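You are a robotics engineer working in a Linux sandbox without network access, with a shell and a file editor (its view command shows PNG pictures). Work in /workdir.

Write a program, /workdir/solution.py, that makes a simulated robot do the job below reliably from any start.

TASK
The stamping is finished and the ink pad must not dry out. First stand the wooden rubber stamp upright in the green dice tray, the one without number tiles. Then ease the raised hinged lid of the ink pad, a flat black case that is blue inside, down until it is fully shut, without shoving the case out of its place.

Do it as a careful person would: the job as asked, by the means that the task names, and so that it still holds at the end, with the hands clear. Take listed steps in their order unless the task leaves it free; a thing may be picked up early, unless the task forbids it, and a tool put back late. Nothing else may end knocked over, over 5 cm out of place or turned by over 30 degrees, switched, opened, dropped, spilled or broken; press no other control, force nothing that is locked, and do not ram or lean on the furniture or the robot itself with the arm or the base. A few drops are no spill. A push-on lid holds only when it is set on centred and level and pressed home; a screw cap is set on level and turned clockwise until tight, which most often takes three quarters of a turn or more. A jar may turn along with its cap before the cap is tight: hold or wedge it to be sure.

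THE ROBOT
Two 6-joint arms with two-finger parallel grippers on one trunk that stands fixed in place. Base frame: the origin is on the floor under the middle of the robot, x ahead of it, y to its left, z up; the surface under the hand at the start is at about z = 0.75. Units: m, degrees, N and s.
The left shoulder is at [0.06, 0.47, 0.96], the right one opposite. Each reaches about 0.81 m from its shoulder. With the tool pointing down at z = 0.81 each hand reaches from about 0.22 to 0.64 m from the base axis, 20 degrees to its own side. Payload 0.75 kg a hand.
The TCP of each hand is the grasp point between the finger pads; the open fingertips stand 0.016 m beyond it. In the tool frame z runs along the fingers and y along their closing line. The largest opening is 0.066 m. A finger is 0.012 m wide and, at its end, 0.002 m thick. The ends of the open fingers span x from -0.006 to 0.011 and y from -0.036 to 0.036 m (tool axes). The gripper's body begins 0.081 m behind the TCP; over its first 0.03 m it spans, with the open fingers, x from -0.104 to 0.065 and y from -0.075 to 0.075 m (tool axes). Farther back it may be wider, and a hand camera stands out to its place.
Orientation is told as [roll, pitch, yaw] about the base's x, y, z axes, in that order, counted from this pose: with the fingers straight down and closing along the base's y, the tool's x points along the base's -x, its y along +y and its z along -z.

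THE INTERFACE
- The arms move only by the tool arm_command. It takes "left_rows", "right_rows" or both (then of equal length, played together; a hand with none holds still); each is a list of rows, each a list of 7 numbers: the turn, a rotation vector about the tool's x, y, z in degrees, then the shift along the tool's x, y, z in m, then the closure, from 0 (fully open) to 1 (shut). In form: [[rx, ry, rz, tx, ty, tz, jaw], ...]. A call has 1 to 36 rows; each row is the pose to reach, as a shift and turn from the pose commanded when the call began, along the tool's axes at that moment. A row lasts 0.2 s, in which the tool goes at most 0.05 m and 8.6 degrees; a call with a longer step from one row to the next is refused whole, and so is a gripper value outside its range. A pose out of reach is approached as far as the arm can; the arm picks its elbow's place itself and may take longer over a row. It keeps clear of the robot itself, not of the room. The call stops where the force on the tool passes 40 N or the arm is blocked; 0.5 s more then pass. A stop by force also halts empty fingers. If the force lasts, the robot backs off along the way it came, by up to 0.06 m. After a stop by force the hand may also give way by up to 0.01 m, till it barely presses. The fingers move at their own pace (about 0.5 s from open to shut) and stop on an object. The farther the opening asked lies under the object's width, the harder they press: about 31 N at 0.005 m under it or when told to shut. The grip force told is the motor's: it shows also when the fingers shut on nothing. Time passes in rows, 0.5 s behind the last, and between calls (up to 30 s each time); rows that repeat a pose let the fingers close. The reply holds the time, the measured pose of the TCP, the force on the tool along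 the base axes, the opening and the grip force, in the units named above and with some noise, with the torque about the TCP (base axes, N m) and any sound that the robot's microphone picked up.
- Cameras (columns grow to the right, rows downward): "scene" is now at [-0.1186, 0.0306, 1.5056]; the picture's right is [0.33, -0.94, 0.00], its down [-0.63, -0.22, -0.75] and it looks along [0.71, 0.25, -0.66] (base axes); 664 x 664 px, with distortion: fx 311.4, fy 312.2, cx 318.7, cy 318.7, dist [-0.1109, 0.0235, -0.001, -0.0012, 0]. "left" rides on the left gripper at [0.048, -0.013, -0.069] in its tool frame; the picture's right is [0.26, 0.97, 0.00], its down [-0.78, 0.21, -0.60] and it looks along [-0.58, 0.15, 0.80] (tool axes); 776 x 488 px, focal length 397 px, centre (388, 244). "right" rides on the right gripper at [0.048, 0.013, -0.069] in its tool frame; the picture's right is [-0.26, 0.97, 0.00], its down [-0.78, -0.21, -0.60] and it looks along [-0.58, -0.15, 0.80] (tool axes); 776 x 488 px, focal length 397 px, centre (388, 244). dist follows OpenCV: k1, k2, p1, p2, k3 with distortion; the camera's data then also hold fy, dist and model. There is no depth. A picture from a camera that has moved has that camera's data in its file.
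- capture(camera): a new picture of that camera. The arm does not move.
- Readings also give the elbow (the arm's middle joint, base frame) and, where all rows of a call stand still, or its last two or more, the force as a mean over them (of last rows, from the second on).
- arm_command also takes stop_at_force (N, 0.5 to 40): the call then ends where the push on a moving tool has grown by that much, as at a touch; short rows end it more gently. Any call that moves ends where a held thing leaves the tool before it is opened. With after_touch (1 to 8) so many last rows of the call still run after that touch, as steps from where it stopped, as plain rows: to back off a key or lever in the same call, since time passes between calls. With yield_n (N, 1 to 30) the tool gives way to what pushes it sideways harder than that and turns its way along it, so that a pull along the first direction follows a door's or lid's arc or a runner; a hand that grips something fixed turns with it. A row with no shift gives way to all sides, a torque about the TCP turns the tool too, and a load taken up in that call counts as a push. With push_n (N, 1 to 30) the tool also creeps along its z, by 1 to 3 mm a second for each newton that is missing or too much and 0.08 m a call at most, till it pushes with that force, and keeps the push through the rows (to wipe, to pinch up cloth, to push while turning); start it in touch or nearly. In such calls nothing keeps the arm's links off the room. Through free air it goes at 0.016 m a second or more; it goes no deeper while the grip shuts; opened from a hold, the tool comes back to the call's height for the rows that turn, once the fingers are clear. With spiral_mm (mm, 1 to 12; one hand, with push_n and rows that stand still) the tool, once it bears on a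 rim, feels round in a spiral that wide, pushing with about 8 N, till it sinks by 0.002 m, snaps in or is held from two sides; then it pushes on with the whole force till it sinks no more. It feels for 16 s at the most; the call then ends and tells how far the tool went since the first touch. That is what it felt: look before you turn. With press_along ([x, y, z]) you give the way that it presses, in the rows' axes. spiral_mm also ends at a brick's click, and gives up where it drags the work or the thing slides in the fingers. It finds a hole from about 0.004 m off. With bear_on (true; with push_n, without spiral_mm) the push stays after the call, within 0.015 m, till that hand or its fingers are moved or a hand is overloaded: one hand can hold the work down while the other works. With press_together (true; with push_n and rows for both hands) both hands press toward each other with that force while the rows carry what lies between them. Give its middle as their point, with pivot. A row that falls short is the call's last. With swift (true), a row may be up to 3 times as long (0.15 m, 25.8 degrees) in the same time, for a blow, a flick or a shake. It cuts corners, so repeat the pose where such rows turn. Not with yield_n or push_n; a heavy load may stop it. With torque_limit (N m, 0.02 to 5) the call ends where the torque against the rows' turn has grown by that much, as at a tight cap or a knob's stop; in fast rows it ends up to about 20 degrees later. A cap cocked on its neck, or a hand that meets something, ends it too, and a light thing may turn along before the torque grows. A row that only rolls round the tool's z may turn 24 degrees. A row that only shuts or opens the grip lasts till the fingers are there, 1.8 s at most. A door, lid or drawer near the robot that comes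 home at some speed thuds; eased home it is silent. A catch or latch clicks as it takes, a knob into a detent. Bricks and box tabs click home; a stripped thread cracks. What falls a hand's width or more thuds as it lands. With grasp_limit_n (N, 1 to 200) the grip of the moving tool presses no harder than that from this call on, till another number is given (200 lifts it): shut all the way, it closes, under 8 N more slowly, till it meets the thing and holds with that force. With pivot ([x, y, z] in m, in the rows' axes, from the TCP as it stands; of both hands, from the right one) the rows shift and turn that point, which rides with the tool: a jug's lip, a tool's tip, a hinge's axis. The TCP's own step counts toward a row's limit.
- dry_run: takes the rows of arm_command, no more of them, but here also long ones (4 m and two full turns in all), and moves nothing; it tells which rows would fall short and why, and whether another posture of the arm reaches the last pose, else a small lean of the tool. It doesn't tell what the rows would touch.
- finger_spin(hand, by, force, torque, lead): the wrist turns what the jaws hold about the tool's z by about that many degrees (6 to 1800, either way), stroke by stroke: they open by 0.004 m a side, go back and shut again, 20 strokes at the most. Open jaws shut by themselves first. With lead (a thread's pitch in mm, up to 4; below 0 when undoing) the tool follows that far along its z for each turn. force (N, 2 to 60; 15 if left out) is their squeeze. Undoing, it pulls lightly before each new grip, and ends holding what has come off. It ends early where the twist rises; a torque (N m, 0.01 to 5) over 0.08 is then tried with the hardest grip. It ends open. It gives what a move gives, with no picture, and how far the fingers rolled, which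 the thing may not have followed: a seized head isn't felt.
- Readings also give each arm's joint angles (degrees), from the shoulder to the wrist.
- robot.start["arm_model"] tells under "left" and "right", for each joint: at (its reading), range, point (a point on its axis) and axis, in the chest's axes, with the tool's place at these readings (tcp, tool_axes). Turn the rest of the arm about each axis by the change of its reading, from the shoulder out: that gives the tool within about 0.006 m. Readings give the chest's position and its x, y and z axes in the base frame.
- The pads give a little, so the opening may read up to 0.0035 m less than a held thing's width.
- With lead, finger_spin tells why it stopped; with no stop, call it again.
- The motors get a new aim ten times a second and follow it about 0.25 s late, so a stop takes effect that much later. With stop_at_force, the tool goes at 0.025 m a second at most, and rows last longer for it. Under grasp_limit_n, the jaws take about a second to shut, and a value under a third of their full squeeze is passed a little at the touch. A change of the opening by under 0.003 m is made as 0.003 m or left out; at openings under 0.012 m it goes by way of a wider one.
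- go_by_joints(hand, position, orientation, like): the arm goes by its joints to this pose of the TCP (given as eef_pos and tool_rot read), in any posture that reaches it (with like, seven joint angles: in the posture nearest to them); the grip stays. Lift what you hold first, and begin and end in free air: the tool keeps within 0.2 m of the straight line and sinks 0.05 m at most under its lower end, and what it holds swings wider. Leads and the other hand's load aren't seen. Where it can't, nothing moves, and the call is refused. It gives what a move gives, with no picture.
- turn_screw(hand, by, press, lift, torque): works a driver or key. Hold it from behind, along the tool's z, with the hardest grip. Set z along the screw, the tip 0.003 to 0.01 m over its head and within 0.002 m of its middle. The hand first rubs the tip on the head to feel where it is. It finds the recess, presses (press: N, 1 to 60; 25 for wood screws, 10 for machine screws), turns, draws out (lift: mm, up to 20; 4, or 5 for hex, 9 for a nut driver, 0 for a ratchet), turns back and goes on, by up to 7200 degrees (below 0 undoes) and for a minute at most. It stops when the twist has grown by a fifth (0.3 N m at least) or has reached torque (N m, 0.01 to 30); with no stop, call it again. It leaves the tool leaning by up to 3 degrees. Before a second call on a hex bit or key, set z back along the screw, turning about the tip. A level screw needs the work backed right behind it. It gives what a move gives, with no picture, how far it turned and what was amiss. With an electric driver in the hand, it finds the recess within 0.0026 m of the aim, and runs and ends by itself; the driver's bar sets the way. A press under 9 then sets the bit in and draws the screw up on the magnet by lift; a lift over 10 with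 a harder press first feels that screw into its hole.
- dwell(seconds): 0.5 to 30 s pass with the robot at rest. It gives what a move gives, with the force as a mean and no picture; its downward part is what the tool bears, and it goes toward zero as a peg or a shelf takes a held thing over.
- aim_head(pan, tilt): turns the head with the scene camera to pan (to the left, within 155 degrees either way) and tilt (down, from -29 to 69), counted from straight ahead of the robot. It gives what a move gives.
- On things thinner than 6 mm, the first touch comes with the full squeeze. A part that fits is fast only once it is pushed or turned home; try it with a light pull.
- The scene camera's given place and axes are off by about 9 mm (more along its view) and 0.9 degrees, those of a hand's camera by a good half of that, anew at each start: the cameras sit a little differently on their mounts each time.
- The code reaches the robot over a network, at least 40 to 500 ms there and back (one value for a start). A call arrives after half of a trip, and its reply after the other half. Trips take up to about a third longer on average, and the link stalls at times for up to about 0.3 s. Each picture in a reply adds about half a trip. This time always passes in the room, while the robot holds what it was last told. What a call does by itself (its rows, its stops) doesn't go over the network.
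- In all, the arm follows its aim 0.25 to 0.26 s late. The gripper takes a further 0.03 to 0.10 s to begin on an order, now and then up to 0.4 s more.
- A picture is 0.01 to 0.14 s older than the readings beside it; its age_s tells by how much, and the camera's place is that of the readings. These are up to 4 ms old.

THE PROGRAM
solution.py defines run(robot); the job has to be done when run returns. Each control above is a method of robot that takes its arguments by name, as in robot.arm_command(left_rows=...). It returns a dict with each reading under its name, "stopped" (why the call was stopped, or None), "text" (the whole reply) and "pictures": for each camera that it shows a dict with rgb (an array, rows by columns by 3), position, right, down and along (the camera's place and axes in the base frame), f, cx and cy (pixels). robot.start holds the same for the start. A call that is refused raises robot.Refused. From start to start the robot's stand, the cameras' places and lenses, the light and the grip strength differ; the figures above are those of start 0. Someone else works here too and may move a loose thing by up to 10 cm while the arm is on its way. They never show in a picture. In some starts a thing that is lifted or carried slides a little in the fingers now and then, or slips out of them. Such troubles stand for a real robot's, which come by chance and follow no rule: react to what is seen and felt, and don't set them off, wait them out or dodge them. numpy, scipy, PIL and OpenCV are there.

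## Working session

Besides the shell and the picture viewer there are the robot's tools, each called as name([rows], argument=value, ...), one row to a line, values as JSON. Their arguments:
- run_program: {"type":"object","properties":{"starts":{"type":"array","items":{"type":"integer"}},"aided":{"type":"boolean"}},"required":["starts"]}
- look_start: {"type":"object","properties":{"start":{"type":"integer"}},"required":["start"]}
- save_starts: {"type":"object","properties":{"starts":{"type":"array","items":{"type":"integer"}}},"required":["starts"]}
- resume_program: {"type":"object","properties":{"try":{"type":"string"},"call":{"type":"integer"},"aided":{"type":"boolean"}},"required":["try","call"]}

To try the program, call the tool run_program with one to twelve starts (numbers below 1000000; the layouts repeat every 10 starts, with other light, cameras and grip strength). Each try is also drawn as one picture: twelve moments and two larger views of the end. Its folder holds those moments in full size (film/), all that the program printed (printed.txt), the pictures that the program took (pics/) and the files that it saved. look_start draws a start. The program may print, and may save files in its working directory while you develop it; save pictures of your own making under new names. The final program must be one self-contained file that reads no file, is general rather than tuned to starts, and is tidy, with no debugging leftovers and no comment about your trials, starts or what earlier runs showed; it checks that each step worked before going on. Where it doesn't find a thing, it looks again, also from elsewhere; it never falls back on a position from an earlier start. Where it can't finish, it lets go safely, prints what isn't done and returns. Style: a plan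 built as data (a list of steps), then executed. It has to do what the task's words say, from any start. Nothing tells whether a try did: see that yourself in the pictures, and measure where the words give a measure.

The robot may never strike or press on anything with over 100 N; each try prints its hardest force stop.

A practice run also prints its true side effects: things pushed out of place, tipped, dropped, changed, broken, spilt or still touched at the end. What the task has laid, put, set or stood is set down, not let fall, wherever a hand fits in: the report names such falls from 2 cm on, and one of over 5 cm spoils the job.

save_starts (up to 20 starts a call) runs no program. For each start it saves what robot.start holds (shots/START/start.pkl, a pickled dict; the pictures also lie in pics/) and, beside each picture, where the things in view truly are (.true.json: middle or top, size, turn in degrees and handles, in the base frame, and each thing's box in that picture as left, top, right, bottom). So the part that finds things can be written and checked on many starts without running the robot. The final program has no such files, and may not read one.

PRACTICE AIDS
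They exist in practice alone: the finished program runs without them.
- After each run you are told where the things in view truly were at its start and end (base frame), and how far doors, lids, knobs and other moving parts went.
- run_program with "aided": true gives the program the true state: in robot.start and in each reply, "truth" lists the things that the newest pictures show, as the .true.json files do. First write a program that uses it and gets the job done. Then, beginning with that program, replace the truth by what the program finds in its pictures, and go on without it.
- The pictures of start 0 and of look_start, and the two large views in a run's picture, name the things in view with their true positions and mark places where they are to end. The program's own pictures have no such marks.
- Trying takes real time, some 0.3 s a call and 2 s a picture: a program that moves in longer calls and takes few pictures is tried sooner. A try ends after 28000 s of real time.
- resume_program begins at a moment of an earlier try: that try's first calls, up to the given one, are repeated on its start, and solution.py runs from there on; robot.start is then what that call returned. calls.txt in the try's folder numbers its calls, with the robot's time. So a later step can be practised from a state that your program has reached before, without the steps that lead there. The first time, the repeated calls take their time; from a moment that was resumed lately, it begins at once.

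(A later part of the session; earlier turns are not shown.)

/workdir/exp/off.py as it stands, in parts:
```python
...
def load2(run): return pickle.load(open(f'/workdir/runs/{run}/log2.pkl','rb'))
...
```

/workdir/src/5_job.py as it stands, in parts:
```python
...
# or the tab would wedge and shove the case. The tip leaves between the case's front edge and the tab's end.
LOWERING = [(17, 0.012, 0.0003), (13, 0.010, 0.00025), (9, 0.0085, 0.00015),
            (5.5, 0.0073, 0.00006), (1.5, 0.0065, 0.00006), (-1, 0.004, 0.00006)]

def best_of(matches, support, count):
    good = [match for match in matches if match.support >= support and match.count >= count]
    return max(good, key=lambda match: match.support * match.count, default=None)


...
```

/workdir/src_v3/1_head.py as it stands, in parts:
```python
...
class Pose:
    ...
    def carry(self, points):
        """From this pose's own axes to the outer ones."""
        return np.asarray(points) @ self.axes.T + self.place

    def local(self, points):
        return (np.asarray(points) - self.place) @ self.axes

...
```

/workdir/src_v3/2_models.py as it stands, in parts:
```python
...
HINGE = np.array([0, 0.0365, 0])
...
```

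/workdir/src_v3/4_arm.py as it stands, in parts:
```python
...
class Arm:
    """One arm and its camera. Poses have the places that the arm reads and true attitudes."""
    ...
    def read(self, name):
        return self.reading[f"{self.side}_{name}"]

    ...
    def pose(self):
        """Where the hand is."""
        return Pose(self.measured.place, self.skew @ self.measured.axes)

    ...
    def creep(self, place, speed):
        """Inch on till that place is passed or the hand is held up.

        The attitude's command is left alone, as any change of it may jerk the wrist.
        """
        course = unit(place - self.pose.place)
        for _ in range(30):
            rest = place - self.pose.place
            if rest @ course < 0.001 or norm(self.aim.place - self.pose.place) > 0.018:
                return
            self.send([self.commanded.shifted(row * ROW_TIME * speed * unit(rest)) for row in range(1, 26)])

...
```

```bash
cd /workdir
python3 - <<'EOF'
import re
p='/workdir/src/5_job.py'; s=open(p).read()
a=s[s.index('LOWERING = ['):s.index('def best_of')]
s=s.replace(a,'''LOWERING = [(17, 0.012, 0.0003), (13, 0.010, 0.00025), (9, 0.0085, 0.00015), (7.5, 0.008, 0.00006),
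            (5.5, 0.0073, 0.00003), (1.5, 0.0065, 0.00003), (-1, 0.004, 0.00006)]


''')
open(p,'w').write(s)
p='/workdir/src/4_arm.py'; s=open(p).read()
s=s.replace("for _ in range(30):","for _ in range(60):"); open(p,'w').write(s)
EOF
cat > a43.py <<'EOF'
exec(open('exp/off.py').read()); exec(open('src/4_arm.py').read())
tot=[]
for d in sys.argv[1:]:
    L=load2(d); pad=None
    class R: start=L[0][4]
    arm=Arm(R,'right'); out=[]
    for i,(kind,step,name,kw,rep) in enumerate(L):
        if kind=='fit' and 'pad' in name and kw['ok'] and (pad is None or 'shut' not in step): pad=Pose(kw['place'],kw['axes']); arm.skew=kw['skew']
        if kind=='call' and name in('arm_command','dwell') and 'ease' in step:
            arm.reading=rep
            t=pad.local(arm.pose.carry(np.array([.004,0,.019])-Y*arm.read('gripper_width')/2))-HINGE
            T={x['name']:x for x in rep.get('truth') or []}
            if 'ink pad lid' in T and T['ink pad lid']['now']<6 and (not out or out[-1][0]>.05): out.append((T['ink pad lid']['now'],-t[1]*1e3,t[2]*1e3,bool(rep.get('heard')),rep['clock'],T['ink pad']['centre'][1]))
    if len(out)>1:
        a=np.array(out); dl=np.round(-np.diff(a[:,0])*10).astype(int)
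        print(d[:3],d[9:],'from %.1f u %.1f->%.1f w_end %.1f %3.0fs shove %d '%(a[0,0],a[0,1],a[-1,1],a[-1,2],a[-1,4]-a[0,4],round((a[-1,5]-a[0,5])*1e3)),''.join(('.' if x==0 else str(x) if 0<x<10 else '-' if x<0 else '#')+'*'*int(h) for x,h in zip(dl,a[1:,3])))
        tot+=[x for x,l in zip(dl,a[:-1,0]) if l<2.5]
tot=np.array(tot); print('share of travel below 2.5deg by step size',{int(k):round(float(tot[tot==k].sum()/tot.sum()),2) for k in np.unique(tot) if k>0})
EOF
python3 a43.py $(cd runs; ls -d 025_* 027_start5[12356] 029_*); ./build.sh dbg
```

```text
025 31 from 5.9 u 73.1->74.0 w_end -3.6  83s shove 1  6711#2385211227
025 35 from 5.6 u 72.5->74.0 w_end -0.8  63s shove 1  55677765431
025 39 from 5.7 u 72.7->74.1 w_end -0.7  65s shove 1  84318629565
025 40 from 5.8 u 73.0->73.8 w_end -3.2  85s shove 1  7832-4143775611
025 41 from 5.6 u 72.4->73.9 w_end -1.6  71s shove 1  5887328.5316
025 43 from 5.7 u 73.1->73.8 w_end -2.7  89s shove 1  25525875221282.1
027 51 from 5.6 u 73.2->74.1 w_end -0.9  85s shove 0  585863142271211
027 52 from 5.7 u 73.4->74.5 w_end -0.9  73s shove 1  353321379#811
027 53 from 5.8 u 72.8->74.6 w_end -2.2  86s shove 1  758521527132145
027 55 from 5.9 u 73.5->74.4 w_end -2.5  84s shove 1  24645#264422214
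027 56 from 5.8 u 72.9->74.3 w_end -1.7  82s shove 1  46755446213632
029 54 from 5.9 u 73.5->75.1 w_end -2.5  81s shove 0  33123664346468
029 58 from 5.7 u 73.2->74.6 w_end -2.4  78s shove 1  9965751512133
029 64 from 5.4 u 73.0->74.2 w_end -3.6  80s shove 0  74433332555361
share of travel below 2.5deg by step size {1: 0.07, 2: 0.11, 3: 0.09, 4: 0.09, 5: 0.2, 6: 0.18, 7: 0.09, 8: 0.11, 11: 0.04}
1083 solution.py
```

run_program(starts=[201,202,65,100,31,73], aided=true)

```text
start 201: the program ran to its end; ended at 538 s after 328 calls; force stops 0; side effects: none; picture: runs/042_start201/film.png
truly, at the start (base frame, m): rubber stamp middle [0.32, -0.09, 0.801], turned 0.0 degrees; dice tray top [0.35, 0.12, 0.756], turned -2.0 degrees; ink pad lid middle [0.32, -0.036, 0.792], turned to 111.3 degrees (shut 0.0, open 150.0); dice tray middle [0.35, 0.12, 0.769], turned 0.0 degrees; ink pad middle [0.32, -0.09, 0.756], turned 0.0 degrees; blue die middle [0.611, 0.127, 0.759], turned -82.0 degrees; blue die middle [0.612, 0.108, 0.759], turned -85.0 degrees; pen cap middle [0.6, 0.224, 0.756], turned 77.0 degrees; folded card leaf middle [0.601, 0.253, 0.764], turned to 0.6 degrees (shut -50.0, open 120.0); folded card middle [0.608, 0.251, 0.75], turned -104.0 degrees; black sketch pen middle [0.609, 0.281, 0.755], turned 77.0 degrees
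truly, at the end (base frame, m): rubber stamp middle [0.379, 0.138, 0.795], turned 8.0 degrees; dice tray top [0.35, 0.12, 0.756], turned -2.0 degrees; ink pad lid middle [0.321, -0.087, 0.764], turned to -0.0 degrees (shut 0.0, open 150.0); ink pad middle [0.321, -0.087, 0.756], turned 1.0 degrees; dice tray middle [0.35, 0.12, 0.769], turned 0.0 degrees; blue die middle [0.612, 0.108, 0.759], turned -85.0 degrees; blue die middle [0.611, 0.127, 0.759], turned -82.0 degrees; card box right tab middle [0.674, -0.156, 0.76], turned to 80.0 degrees (shut 90.0, open 95.0); card box tongue middle [0.694, -0.136, 0.769], turned to -7.0 degrees (shut 0.0, open 95.0); card box flap middle [0.693, -0.135, 0.758], turned to 37.0 degrees (shut 0.0, open 90.0)
truly, parts that move: ink pad lid turns from 0 (shut) to 150 (open) degrees: 111.3 at the start, -0 to 111.3 on the way, -0 at the end; folded card leaf turns from -50 (shut) to 120 (open) degrees: 0.6 at the start, 0.6 to 0.6 on the way, 0.6 at the end; card box right tab turns from 90 (shut) to 95 (open) degrees: 80 at the start, 80 to 80 on the way, 80 at the end; card box tongue turns from 0 (shut) to 95 (open) degrees: -7 at the start, -7 to -7 on the way, -7 at the end; card box flap turns from 0 (shut) to 90 (open) degrees: 37 at the start, 37 to 37 on the way, 37 at the end
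The stamp stands in the tray and the ink pad is shut.

start 202: the program ran to its end; ended at 530 s after 310 calls; force stops 0; side effects: none; picture: runs/042_start202/film.png
truly, at the start (base frame, m): rubber stamp middle [0.37, -0.14, 0.801], turned 0.0 degrees; dice tray top [0.4, 0.07, 0.756], turned -2.0 degrees; ink pad lid middle [0.37, -0.086, 0.792], turned to 111.3 degrees (shut 0.0, open 150.0); dice tray middle [0.4, 0.07, 0.769], turned 0.0 degrees; ink pad middle [0.37, -0.14, 0.756], turned 0.0 degrees; dice tower middle [0.38, -0.61, 0.865], turned -90.0 degrees; card box right tab middle [0.724, -0.206, 0.76], turned to 80.0 degrees (shut 90.0, open 95.0); blue die middle [0.662, 0.058, 0.759], turned -85.0 degrees; blue die middle [0.661, 0.077, 0.759], turned -82.0 degrees; card box tongue middle [0.744, -0.186, 0.769], turned to -7.0 degrees (shut 0.0, open 95.0); pen cap middle [0.65, 0.174, 0.756], turned 77.0 degrees; card box flap middle [0.743, -0.185, 0.758], turned to 37.0 degrees (shut 0.0, open 90.0); folded card leaf middle [0.651, 0.203, 0.764], turned to 0.6 degrees (shut -50.0, open 120.0); card box middle [0.774, -0.227, 0.76], turned -144.0 degrees; folded card middle [0.658, 0.201, 0.75], turned -104.0 degrees; black sketch pen middle [0.659, 0.231, 0.755], turned 77.0 degrees
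truly, at the end (base frame, m): rubber stamp middle [0.416, 0.084, 0.795], turned 9.0 degrees; dice tray top [0.4, 0.07, 0.756], turned -2.0 degrees; ink pad lid middle [0.371, -0.138, 0.764], turned to -0.0 degrees (shut 0.0, open 150.0); ink pad middle [0.371, -0.137, 0.756], turned 1.0 degrees; dice tray middle [0.4, 0.07, 0.769], turned 0.0 degrees; blue die middle [0.662, 0.058, 0.759], turned -85.0 degrees; blue die middle [0.661, 0.077, 0.759], turned -82.0 degrees; card box right tab middle [0.724, -0.206, 0.76], turned to 80.0 degrees (shut 90.0, open 95.0); card box tongue middle [0.744, -0.186, 0.769], turned to -7.0 degrees (shut 0.0, open 95.0); card box flap middle [0.743, -0.185, 0.758], turned to 37.0 degrees (shut 0.0, open 90.0)
truly, parts that move: ink pad lid turns from 0 (shut) to 150 (open) degrees: 111.3 at the start, 0 to 111.4 on the way, -0 at the end; card box right tab turns from 90 (shut) to 95 (open) degrees: 80 at the start, 80 to 80 on the way, 80 at the end; card box tongue turns from 0 (shut) to 95 (open) degrees: -7 at the start, -7 to -7 on the way, -7 at the end; card box flap turns from 0 (shut) to 90 (open) degrees: 37 at the start, 37 to 37 on the way, 37 at the end; folded card leaf turns from -50 (shut) to 120 (open) degrees: 0.6 at the start, 0.6 to 0.6 on the way, 0.6 at the end
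The stamp stands in the tray and the ink pad is shut.

start 65: the program ran to its end; ended at 473 s after 308 calls; force stops 0; side effects: none; picture: runs/042_start65/film.png
truly, at the start (base frame, m): rubber stamp middle [0.32, -0.09, 0.801], turned 0.0 degrees; dice tray top [0.35, 0.12, 0.756], turned -2.0 degrees; ink pad lid middle [0.32, -0.036, 0.792], turned to 111.3 degrees (shut 0.0, open 150.0); dice tray middle [0.35, 0.12, 0.769], turned 0.0 degrees; ink pad middle [0.32, -0.09, 0.756], turned 0.0 degrees; dice tower middle [0.33, -0.56, 0.865], turned -90.0 degrees; blue die middle [0.611, 0.127, 0.759], turned -83.0 degrees; blue die middle [0.612, 0.108, 0.759], turned -86.0 degrees; pen cap middle [0.601, 0.224, 0.756], turned 77.0 degrees; folded card leaf middle [0.601, 0.253, 0.764], turned to 0.6 degrees (shut -50.0, open 120.0); folded card middle [0.608, 0.251, 0.75], turned -104.0 degrees; card box right tab middle [0.674, -0.156, 0.76], turned to 80.0 degrees (shut 90.0, open 95.0); black sketch pen middle [0.609, 0.281, 0.755], turned 77.0 degrees; card box tongue middle [0.694, -0.136, 0.769], turned to -7.0 degrees (shut 0.0, open 95.0); card box flap middle [0.693, -0.135, 0.758], turned to 37.0 degrees (shut 0.0, open 90.0)
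truly, at the end (base frame, m): rubber stamp middle [0.38, 0.131, 0.795], turned 8.0 degrees; dice tray top [0.35, 0.12, 0.756], turned -2.0 degrees; ink pad lid middle [0.32, -0.089, 0.764], turned to -0.0 degrees (shut 0.0, open 150.0); ink pad middle [0.32, -0.088, 0.756], turned 0.0 degrees; dice tray middle [0.35, 0.12, 0.769], turned 0.0 degrees; blue die middle [0.612, 0.108, 0.759], turned -86.0 degrees; blue die middle [0.611, 0.127, 0.759], turned -83.0 degrees; card box right tab middle [0.674, -0.156, 0.76], turned to 80.0 degrees (shut 90.0, open 95.0); card box tongue middle [0.694, -0.136, 0.769], turned to -7.0 degrees (shut 0.0, open 95.0); card box flap middle [0.693, -0.135, 0.758], turned to 37.0 degrees (shut 0.0, open 90.0)
truly, parts that move: ink pad lid turns from 0 (shut) to 150 (open) degrees: 111.3 at the start, -0 to 111.3 on the way, -0 at the end; folded card leaf turns from -50 (shut) to 120 (open) degrees: 0.6 at the start, 0.6 to 0.6 on the way, 0.6 at the end; card box right tab turns from 90 (shut) to 95 (open) degrees: 80 at the start, 80 to 80 on the way, 80 at the end; card box tongue turns from 0 (shut) to 95 (open) degrees: -7 at the start, -7 to -7 on the way, -7 at the end; card box flap turns from 0 (shut) to 90 (open) degrees: 37 at the start, 37 to 37 on the way, 37 at the end
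The stamp stands in the tray and the ink pad is shut.

start 100: the program ran to its end; ended at 501 s after 320 calls; force stops 0; side effects: none; picture: runs/042_start100/film.png
truly, at the start (base frame, m): rubber stamp middle [0.37, -0.04, 0.801], turned 0.0 degrees; dice tray top [0.4, 0.17, 0.756], turned -2.0 degrees; ink pad lid middle [0.37, 0.014, 0.792], turned to 111.3 degrees (shut 0.0, open 150.0); ink pad middle [0.37, -0.04, 0.756], turned 0.0 degrees; dice tray middle [0.4, 0.17, 0.769], turned 0.0 degrees; dice tower middle [0.38, -0.51, 0.865], turned -90.0 degrees; blue die middle [0.662, 0.158, 0.759], turned -86.0 degrees; blue die middle [0.661, 0.177, 0.759], turned -83.0 degrees
truly, at the end (base frame, m): rubber stamp middle [0.361, 0.151, 0.795], turned 6.0 degrees; dice tray top [0.4, 0.17, 0.756], turned -2.0 degrees; ink pad lid middle [0.37, -0.039, 0.764], turned to -0.0 degrees (shut 0.0, open 150.0); ink pad middle [0.37, -0.038, 0.756], turned 0.0 degrees; dice tray middle [0.4, 0.17, 0.769], turned 0.0 degrees; blue die middle [0.662, 0.158, 0.759], turned -86.0 degrees; blue die middle [0.661, 0.177, 0.759], turned -83.0 degrees; card box right tab middle [0.724, -0.106, 0.76], turned to 80.0 degrees (shut 90.0, open 95.0); card box tongue middle [0.744, -0.086, 0.769], turned to -7.0 degrees (shut 0.0, open 95.0); card box flap middle [0.743, -0.085, 0.758], turned to 37.0 degrees (shut 0.0, open 90.0)
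truly, parts that move: ink pad lid turns from 0 (shut) to 150 (open) degrees: 111.3 at the start, -0 to 111.3 on the way, -0 at the end; card box right tab turns from 90 (shut) to 95 (open) degrees: 80 at the start, 80 to 80 on the way, 80 at the end; card box tongue turns from 0 (shut) to 95 (open) degrees: -7 at the start, -7 to -7 on the way, -7 at the end; card box flap turns from 0 (shut) to 90 (open) degrees: 37 at the start, 37 to 37 on the way, 37 at the end; folded card leaf turns from -50 (shut) to 120 (open) degrees: 0.6 at the start, 0.6 to 0.6 on the way, 0.6 at the end
The stamp stands in the tray and the ink pad is shut.

start 31: the program ran to its end; ended at 466 s after 302 calls; force stops 0; side effects: none; picture: runs/042_start31/film.png
truly, at the start (base frame, m): rubber stamp middle [0.32, -0.09, 0.801], turned 0.0 degrees; dice tray top [0.35, 0.12, 0.756], turned -2.0 degrees; ink pad lid middle [0.32, -0.036, 0.792], turned to 111.3 degrees (shut 0.0, open 150.0); dice tray middle [0.35, 0.12, 0.769], turned 0.0 degrees; ink pad middle [0.32, -0.09, 0.756], turned 0.0 degrees; blue die middle [0.611, 0.127, 0.759], turned -83.0 degrees; blue die middle [0.612, 0.108, 0.759], turned -86.0 degrees; pen cap middle [0.601, 0.224, 0.756], turned 77.0 degrees; folded card leaf middle [0.601, 0.253, 0.764], turned to 0.6 degrees (shut -50.0, open 120.0); folded card middle [0.608, 0.251, 0.75], turned -104.0 degrees; dice tower middle [0.33, -0.56, 0.865], turned -90.0 degrees; black sketch pen middle [0.609, 0.281, 0.755], turned 77.0 degrees; card box right tab middle [0.674, -0.156, 0.76], turned to 80.0 degrees (shut 90.0, open 95.0); card box tongue middle [0.694, -0.136, 0.769], turned to -7.0 degrees (shut 0.0, open 95.0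); card box flap middle [0.693, -0.135, 0.758], turned to 37.0 degrees (shut 0.0, open 90.0)
truly, at the end (base frame, m): rubber stamp middle [0.379, 0.14, 0.795], turned 7.0 degrees; dice tray top [0.35, 0.12, 0.756], turned -2.0 degrees; ink pad lid middle [0.32, -0.089, 0.764], turned to -0.0 degrees (shut 0.0, open 150.0); ink pad middle [0.32, -0.088, 0.756], turned 0.0 degrees; dice tray middle [0.35, 0.12, 0.769], turned 0.0 degrees; blue die middle [0.612, 0.108, 0.759], turned -86.0 degrees; blue die middle [0.611, 0.127, 0.759], turned -83.0 degrees; card box right tab middle [0.674, -0.156, 0.76], turned to 80.0 degrees (shut 90.0, open 95.0); card box tongue middle [0.694, -0.136, 0.769], turned to -7.0 degrees (shut 0.0, open 95.0)
truly, parts that move: ink pad lid turns from 0 (shut) to 150 (open) degrees: 111.3 at the start, -0 to 111.3 on the way, -0 at the end; folded card leaf turns from -50 (shut) to 120 (open) degrees: 0.6 at the start, 0.6 to 0.6 on the way, 0.6 at the end; card box right tab turns from 90 (shut) to 95 (open) degrees: 80 at the start, 80 to 80 on the way, 80 at the end; card box tongue turns from 0 (shut) to 95 (open) degrees: -7 at the start, -7 to -7 on the way, -7 at the end; card box flap turns from 0 (shut) to 90 (open) degrees: 37 at the start, 37 to 37 on the way, 37 at the end
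The stamp stands in the tray and the ink pad is shut.

start 73: the program ran to its end; ended at 515 s after 306 calls; force stops 0; side effects: none; picture: runs/042_start73/film.png
truly, at the start (base frame, m): rubber stamp middle [0.37, -0.09, 0.801], turned 0.0 degrees; dice tray top [0.4, 0.12, 0.756], turned -2.0 degrees; ink pad lid middle [0.37, -0.036, 0.792], turned to 111.3 degrees (shut 0.0, open 150.0); dice tray middle [0.4, 0.12, 0.769], turned 0.0 degrees; dice tower middle [0.38, -0.56, 0.865], turned -90.0 degrees; ink pad middle [0.37, -0.09, 0.756], turned 0.0 degrees; card box right tab middle [0.724, -0.156, 0.76], turned to 80.0 degrees (shut 90.0, open 95.0); card box tongue middle [0.744, -0.136, 0.769], turned to -7.0 degrees (shut 0.0, open 95.0); card box flap middle [0.743, -0.135, 0.758], turned to 37.0 degrees (shut 0.0, open 90.0); card box middle [0.774, -0.177, 0.76], turned -144.0 degrees; blue die middle [0.662, 0.108, 0.759], turned -86.0 degrees; blue die middle [0.661, 0.127, 0.759], turned -83.0 degrees; pen cap middle [0.651, 0.224, 0.756], turned 77.0 degrees; coin middle [0.435, -0.672, 0.751], turned -10.0 degrees; folded card leaf middle [0.651, 0.253, 0.764], turned to 0.6 degrees (shut -50.0, open 120.0); folded card middle [0.658, 0.251, 0.75], turned -104.0 degrees
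truly, at the end (base frame, m): rubber stamp middle [0.409, 0.121, 0.795], turned 9.0 degrees; dice tray top [0.4, 0.12, 0.756], turned -2.0 degrees; ink pad lid middle [0.37, -0.089, 0.764], turned to -0.0 degrees (shut 0.0, open 150.0); ink pad middle [0.37, -0.089, 0.756], turned 0.0 degrees; dice tray middle [0.4, 0.12, 0.769], turned 0.0 degrees; blue die middle [0.662, 0.108, 0.759], turned -86.0 degrees; blue die middle [0.661, 0.127, 0.759], turned -83.0 degrees; card box right tab middle [0.724, -0.156, 0.76], turned to 80.0 degrees (shut 90.0, open 95.0); card box tongue middle [0.744, -0.136, 0.769], turned to -7.0 degrees (shut 0.0, open 95.0); card box flap middle [0.743, -0.135, 0.758], turned to 37.0 degrees (shut 0.0, open 90.0); pen cap middle [0.651, 0.224, 0.756], turned 77.0 degrees
truly, parts that move: ink pad lid turns from 0 (shut) to 150 (open) degrees: 111.3 at the start, -0 to 111.4 on the way, -0 at the end; card box right tab turns from 90 (shut) to 95 (open) degrees: 80 at the start, 80 to 80 on the way, 80 at the end; card box tongue turns from 0 (shut) to 95 (open) degrees: -7 at the start, -7 to -7 on the way, -7 at the end; card box flap turns from 0 (shut) to 90 (open) degrees: 37 at the start, 37 to 37 on the way, 37 at the end; folded card leaf turns from -50 (shut) to 120 (open) degrees: 0.6 at the start, 0.6 to 0.6 on the way, 0.6 at the end
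The stamp stands in the tray and the ink pad is shut.
```

```bash
cd /workdir; python3 a43.py $(cd runs; ls -d 042_*); python3 a31.py 042_start202 | tail -48 | head -34
```

```text
042 100 from 5.8 u 73.6->74.5 w_end -1.4 118s shove 2  65264.555#3.12.11.1.1
042 201 from 4.8 u 74.2->74.8 w_end 0.6  57s shove 2  61-367#673
042 202 from 4.7 u 72.8->74.6 w_end -0.7  64s shove 0  9.666333371
042 31 from 5.8 u 73.2->74.6 w_end -2.5 118s shove 1  5433232222#9221.12.12
042 65 from 5.8 u 73.7->74.9 w_end -1.7 101s shove 1  327952222233221254
042 73 from 5.6 u 73.5->74.7 w_end -2.7 116s shove 1  46422231211471661111
share of travel below 2.5deg by step size {1: 0.12, 2: 0.15, 3: 0.19, 4: 0.03, 5: 0.04, 6: 0.15, 7: 0.17, 9: 0.07, 10: 0.08}
131 259 25 (70.5,8.9) 10.7 [-0.139] [ 0.   0.   0.1  0.3 -0.2 -0.3] [-3.2  -0.4  -4.55] 
   fit lid 9.8 [ 0.19  0.56 -0.02]
134 266 25 (71.3,7.9) 10.1 [-0.139] [ 0.   0.1  0.1  0.1  0.  -0.1] [-2.88 -0.33 -4.26] 
135 271 25 (72.1,7.2) 9.2 [-0.139] [-0.1  0.1  0.   0.2 -0.1 -0.3] [-3.18  0.24 -4.27] 
136 277 25 (72.1,6.8) 8.7 [-0.139] [ 0.   0.1  0.1  0.  -0.1  0. ] [-2.88  0.16 -4.62] 
137 283 25 (72.3,6.4) 8.2 [-0.139] [-0.1  0.   0.   0.1  0.  -0.2] [-3.07  0.27 -4.95] 
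138 289 25 (72.0,5.6) 8.0 [-0.139] [ 0.1  0.1 -0.1  0.1 -0.1  0. ] [-2.96 -0.07 -4.9 ] 
139 295 25 (72.1,4.8) 7.3 [-0.139] [-0.1  0.1  0.1  0.3  0.  -0.5] [-2.87 -0.23 -4.8 ] 
140 300 25 (72.1,4.3) 6.9 [-0.139] [ 0.   0.1 -0.1  0.  -0.1  0. ] [-3.05 -0.35 -4.57] 
141 306 25 (72.4,4.0) 6.7 [-0.139] [ 0.   0.1  0.   0.   0.   0. ] [-3.26 -0.31 -4.53] 
142 312 25 (72.3,3.6) 6.0 [-0.138] [ 0.   0.1  0.   0.3 -0.1 -0.4] [-3.12 -0.46 -4.38] 
143 318 25 (72.8,2.4) 4.7 [-0.138] [ 0.   0.1  0.2  0.  -0.1  0. ] [-2.53 -0.02 -3.31] 
144 324 25 (73.4,1.8) 3.8 [-0.138] [ 0.   0.   0.  -0.1  0.   0. ] [-2.28  0.42 -2.74] 
145 330 25 (73.3,1.7) 3.8 [-0.138] [ 0.   0.1 -0.1  0.   0.   0. ] [-2.96  0.29 -2.79] 
146 336 25 (73.6,1.4) 3.2 [-0.138] [-0.1  0.   0.   0.   0.1  0. ] [-2.96  0.56 -2.64] 
147 341 25 (73.9,1.0) 2.6 [-0.138] [ 0.   0.1  0.   0.  -0.1  0. ] [-2.86  0.84 -2.38] 
148 347 25 (74.1,0.7) 2.0 [-0.138] [ 0.   0.   0.   0.   0.1  0. ] [-2.85  1.02 -2.23] 
149 353 25 (74.3,0.4) 1.7 [-0.138] [ 0.  0.  0.  0.  0.  0.] [-2.75  1.22 -2.08] 
150 359 25 (74.3,0.2) 1.4 [-0.138] [ 0.   0.1  0.   0.   0.   0. ] [-2.64  1.21 -2.03] 
151 365 25 (74.4,-0.0) 1.1 [-0.138] [ 0.  0.  0.  0.  0.  0.] [-2.62  1.31 -1.98] 
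152 370 25 (74.5,-0.2) 0.8 [-0.138] [-0.1  0.   0.1  0.3 -0.1 -0.3] [-2.11  1.41 -1.93] 
153 376 25 (74.8,-0.6) 0.1 [-0.138] [ 0.  0.  0.  0.  0.  0.] [-1.87  1.72 -1.68] 
154 382 25 (74.6,-0.7) 0.0 [-0.138] [ 0.1  0.1  0.   0.   0.   0. ] [-2.12  1.54 -1.72] 
155 388 25 (74.1,-1.0) -0.0 [-0.137] [ 0.   0.   0.   0.1 -0.1 -0.1] [-1.89  1.05 -1.56] 
156 394 25 (74.3,-1.3) -0.0 [-0.137] [ 0.   0.   0.1  0.   0.   0. ] [-1.64  1.24 -1.4 ] 
157 400 25 (74.4,-1.3) -0.0 [-0.137] [-0.1  0.  -0.1  0.   0.   0. ] [-1.67  1.34 -1.54] 
158 405 25 (74.4,-1.4) -0.0 [-0.137] [ 0.   0.1  0.   0.   0.  -0.1] [-1.81  1.34 -1.57] 
159 411 25 (74.5,-1.5) -0.0 [-0.137] [ 0.  0.  0.  0.  0.  0.] [-2.05  1.44 -1.61] 
160 417 25 (74.8,-1.7) -0.0 [-0.137] [ 0.  0.  0.  0.  0.  0.] [-2.12  1.75 -1.56] 
161 423 25 (74.7,-1.6) -0.0 [-0.137] [ 0.  0.  0.  0.  0.  0.] [-2.28  1.69 -1.8 ] 
162 429 25 (74.5,-1.7) -0.0 [-0.137] [ 0.   0.1 -0.1 -0.1  0.   0. ] [-2.27  1.51 -1.85] 
163 434 25 (74.6,-1.9) -0.0 [-0.137] [ 0.   0.   0.   0.1  0.   0. ] [-2.25  1.62 -1.8 ] 
164 440 25 (74.7,-2.0) -0.0 [-0.137] [ 0.  0.  0.  0.  0.  0.] [-2.32  1.74 -1.84] 
165 446 25 (74.7,-2.1) -0.0 [-0.137] [-0.1  0.   0.   0.1  0.  -0.1] [-2.51  1.77 -1.89] 
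```

```bash
cd /workdir && ls && cat build.sh && wc -l src/*.py
```

```text
__pycache__
a1.py
a10.py
a11.py
a12.py
a13.py
a14.py
a15.py
a16.py
a17.py
a18.py
a19.py
a2.py
a20.py
a21.py
a22.py
a23.py
a24.py
a25.py
a26.py
a27.py
a28.py
a29.py
a3.py
a30.py
a31.py
a32.py
a33.py
a34.py
a35.py
a36.py
a37.py
a38.py
a39.py
a4.py
a40.py
a41.py
a42.py
a43.py
a5.py
a6.py
a7.py
a8.py
a9.py
build.sh
exp
fing.pkl
mkreplay.py
mont.py
pics
rep.py
runs
shots
solution.py
src
src_B
src_v1
src_v2
src_v3
start0
summ.py
view
#!/bin/bash
# build.sh [dbg [extra.py]]
cd /workdir; cat src/[1-9]_*.py > solution.py
[ "$1" = dbg ] && cat exp/dbg.py >> solution.py
[ -n "$2" ] && cat $2 >> solution.py
python3 -m py_compile solution.py && wc -l solution.py
  108 src/1_head.py
   68 src/2_models.py
  249 src/3_vision.py
  166 src/4_arm.py
  365 src/5_job.py
   63 src/6_plan.py
 1019 total
```

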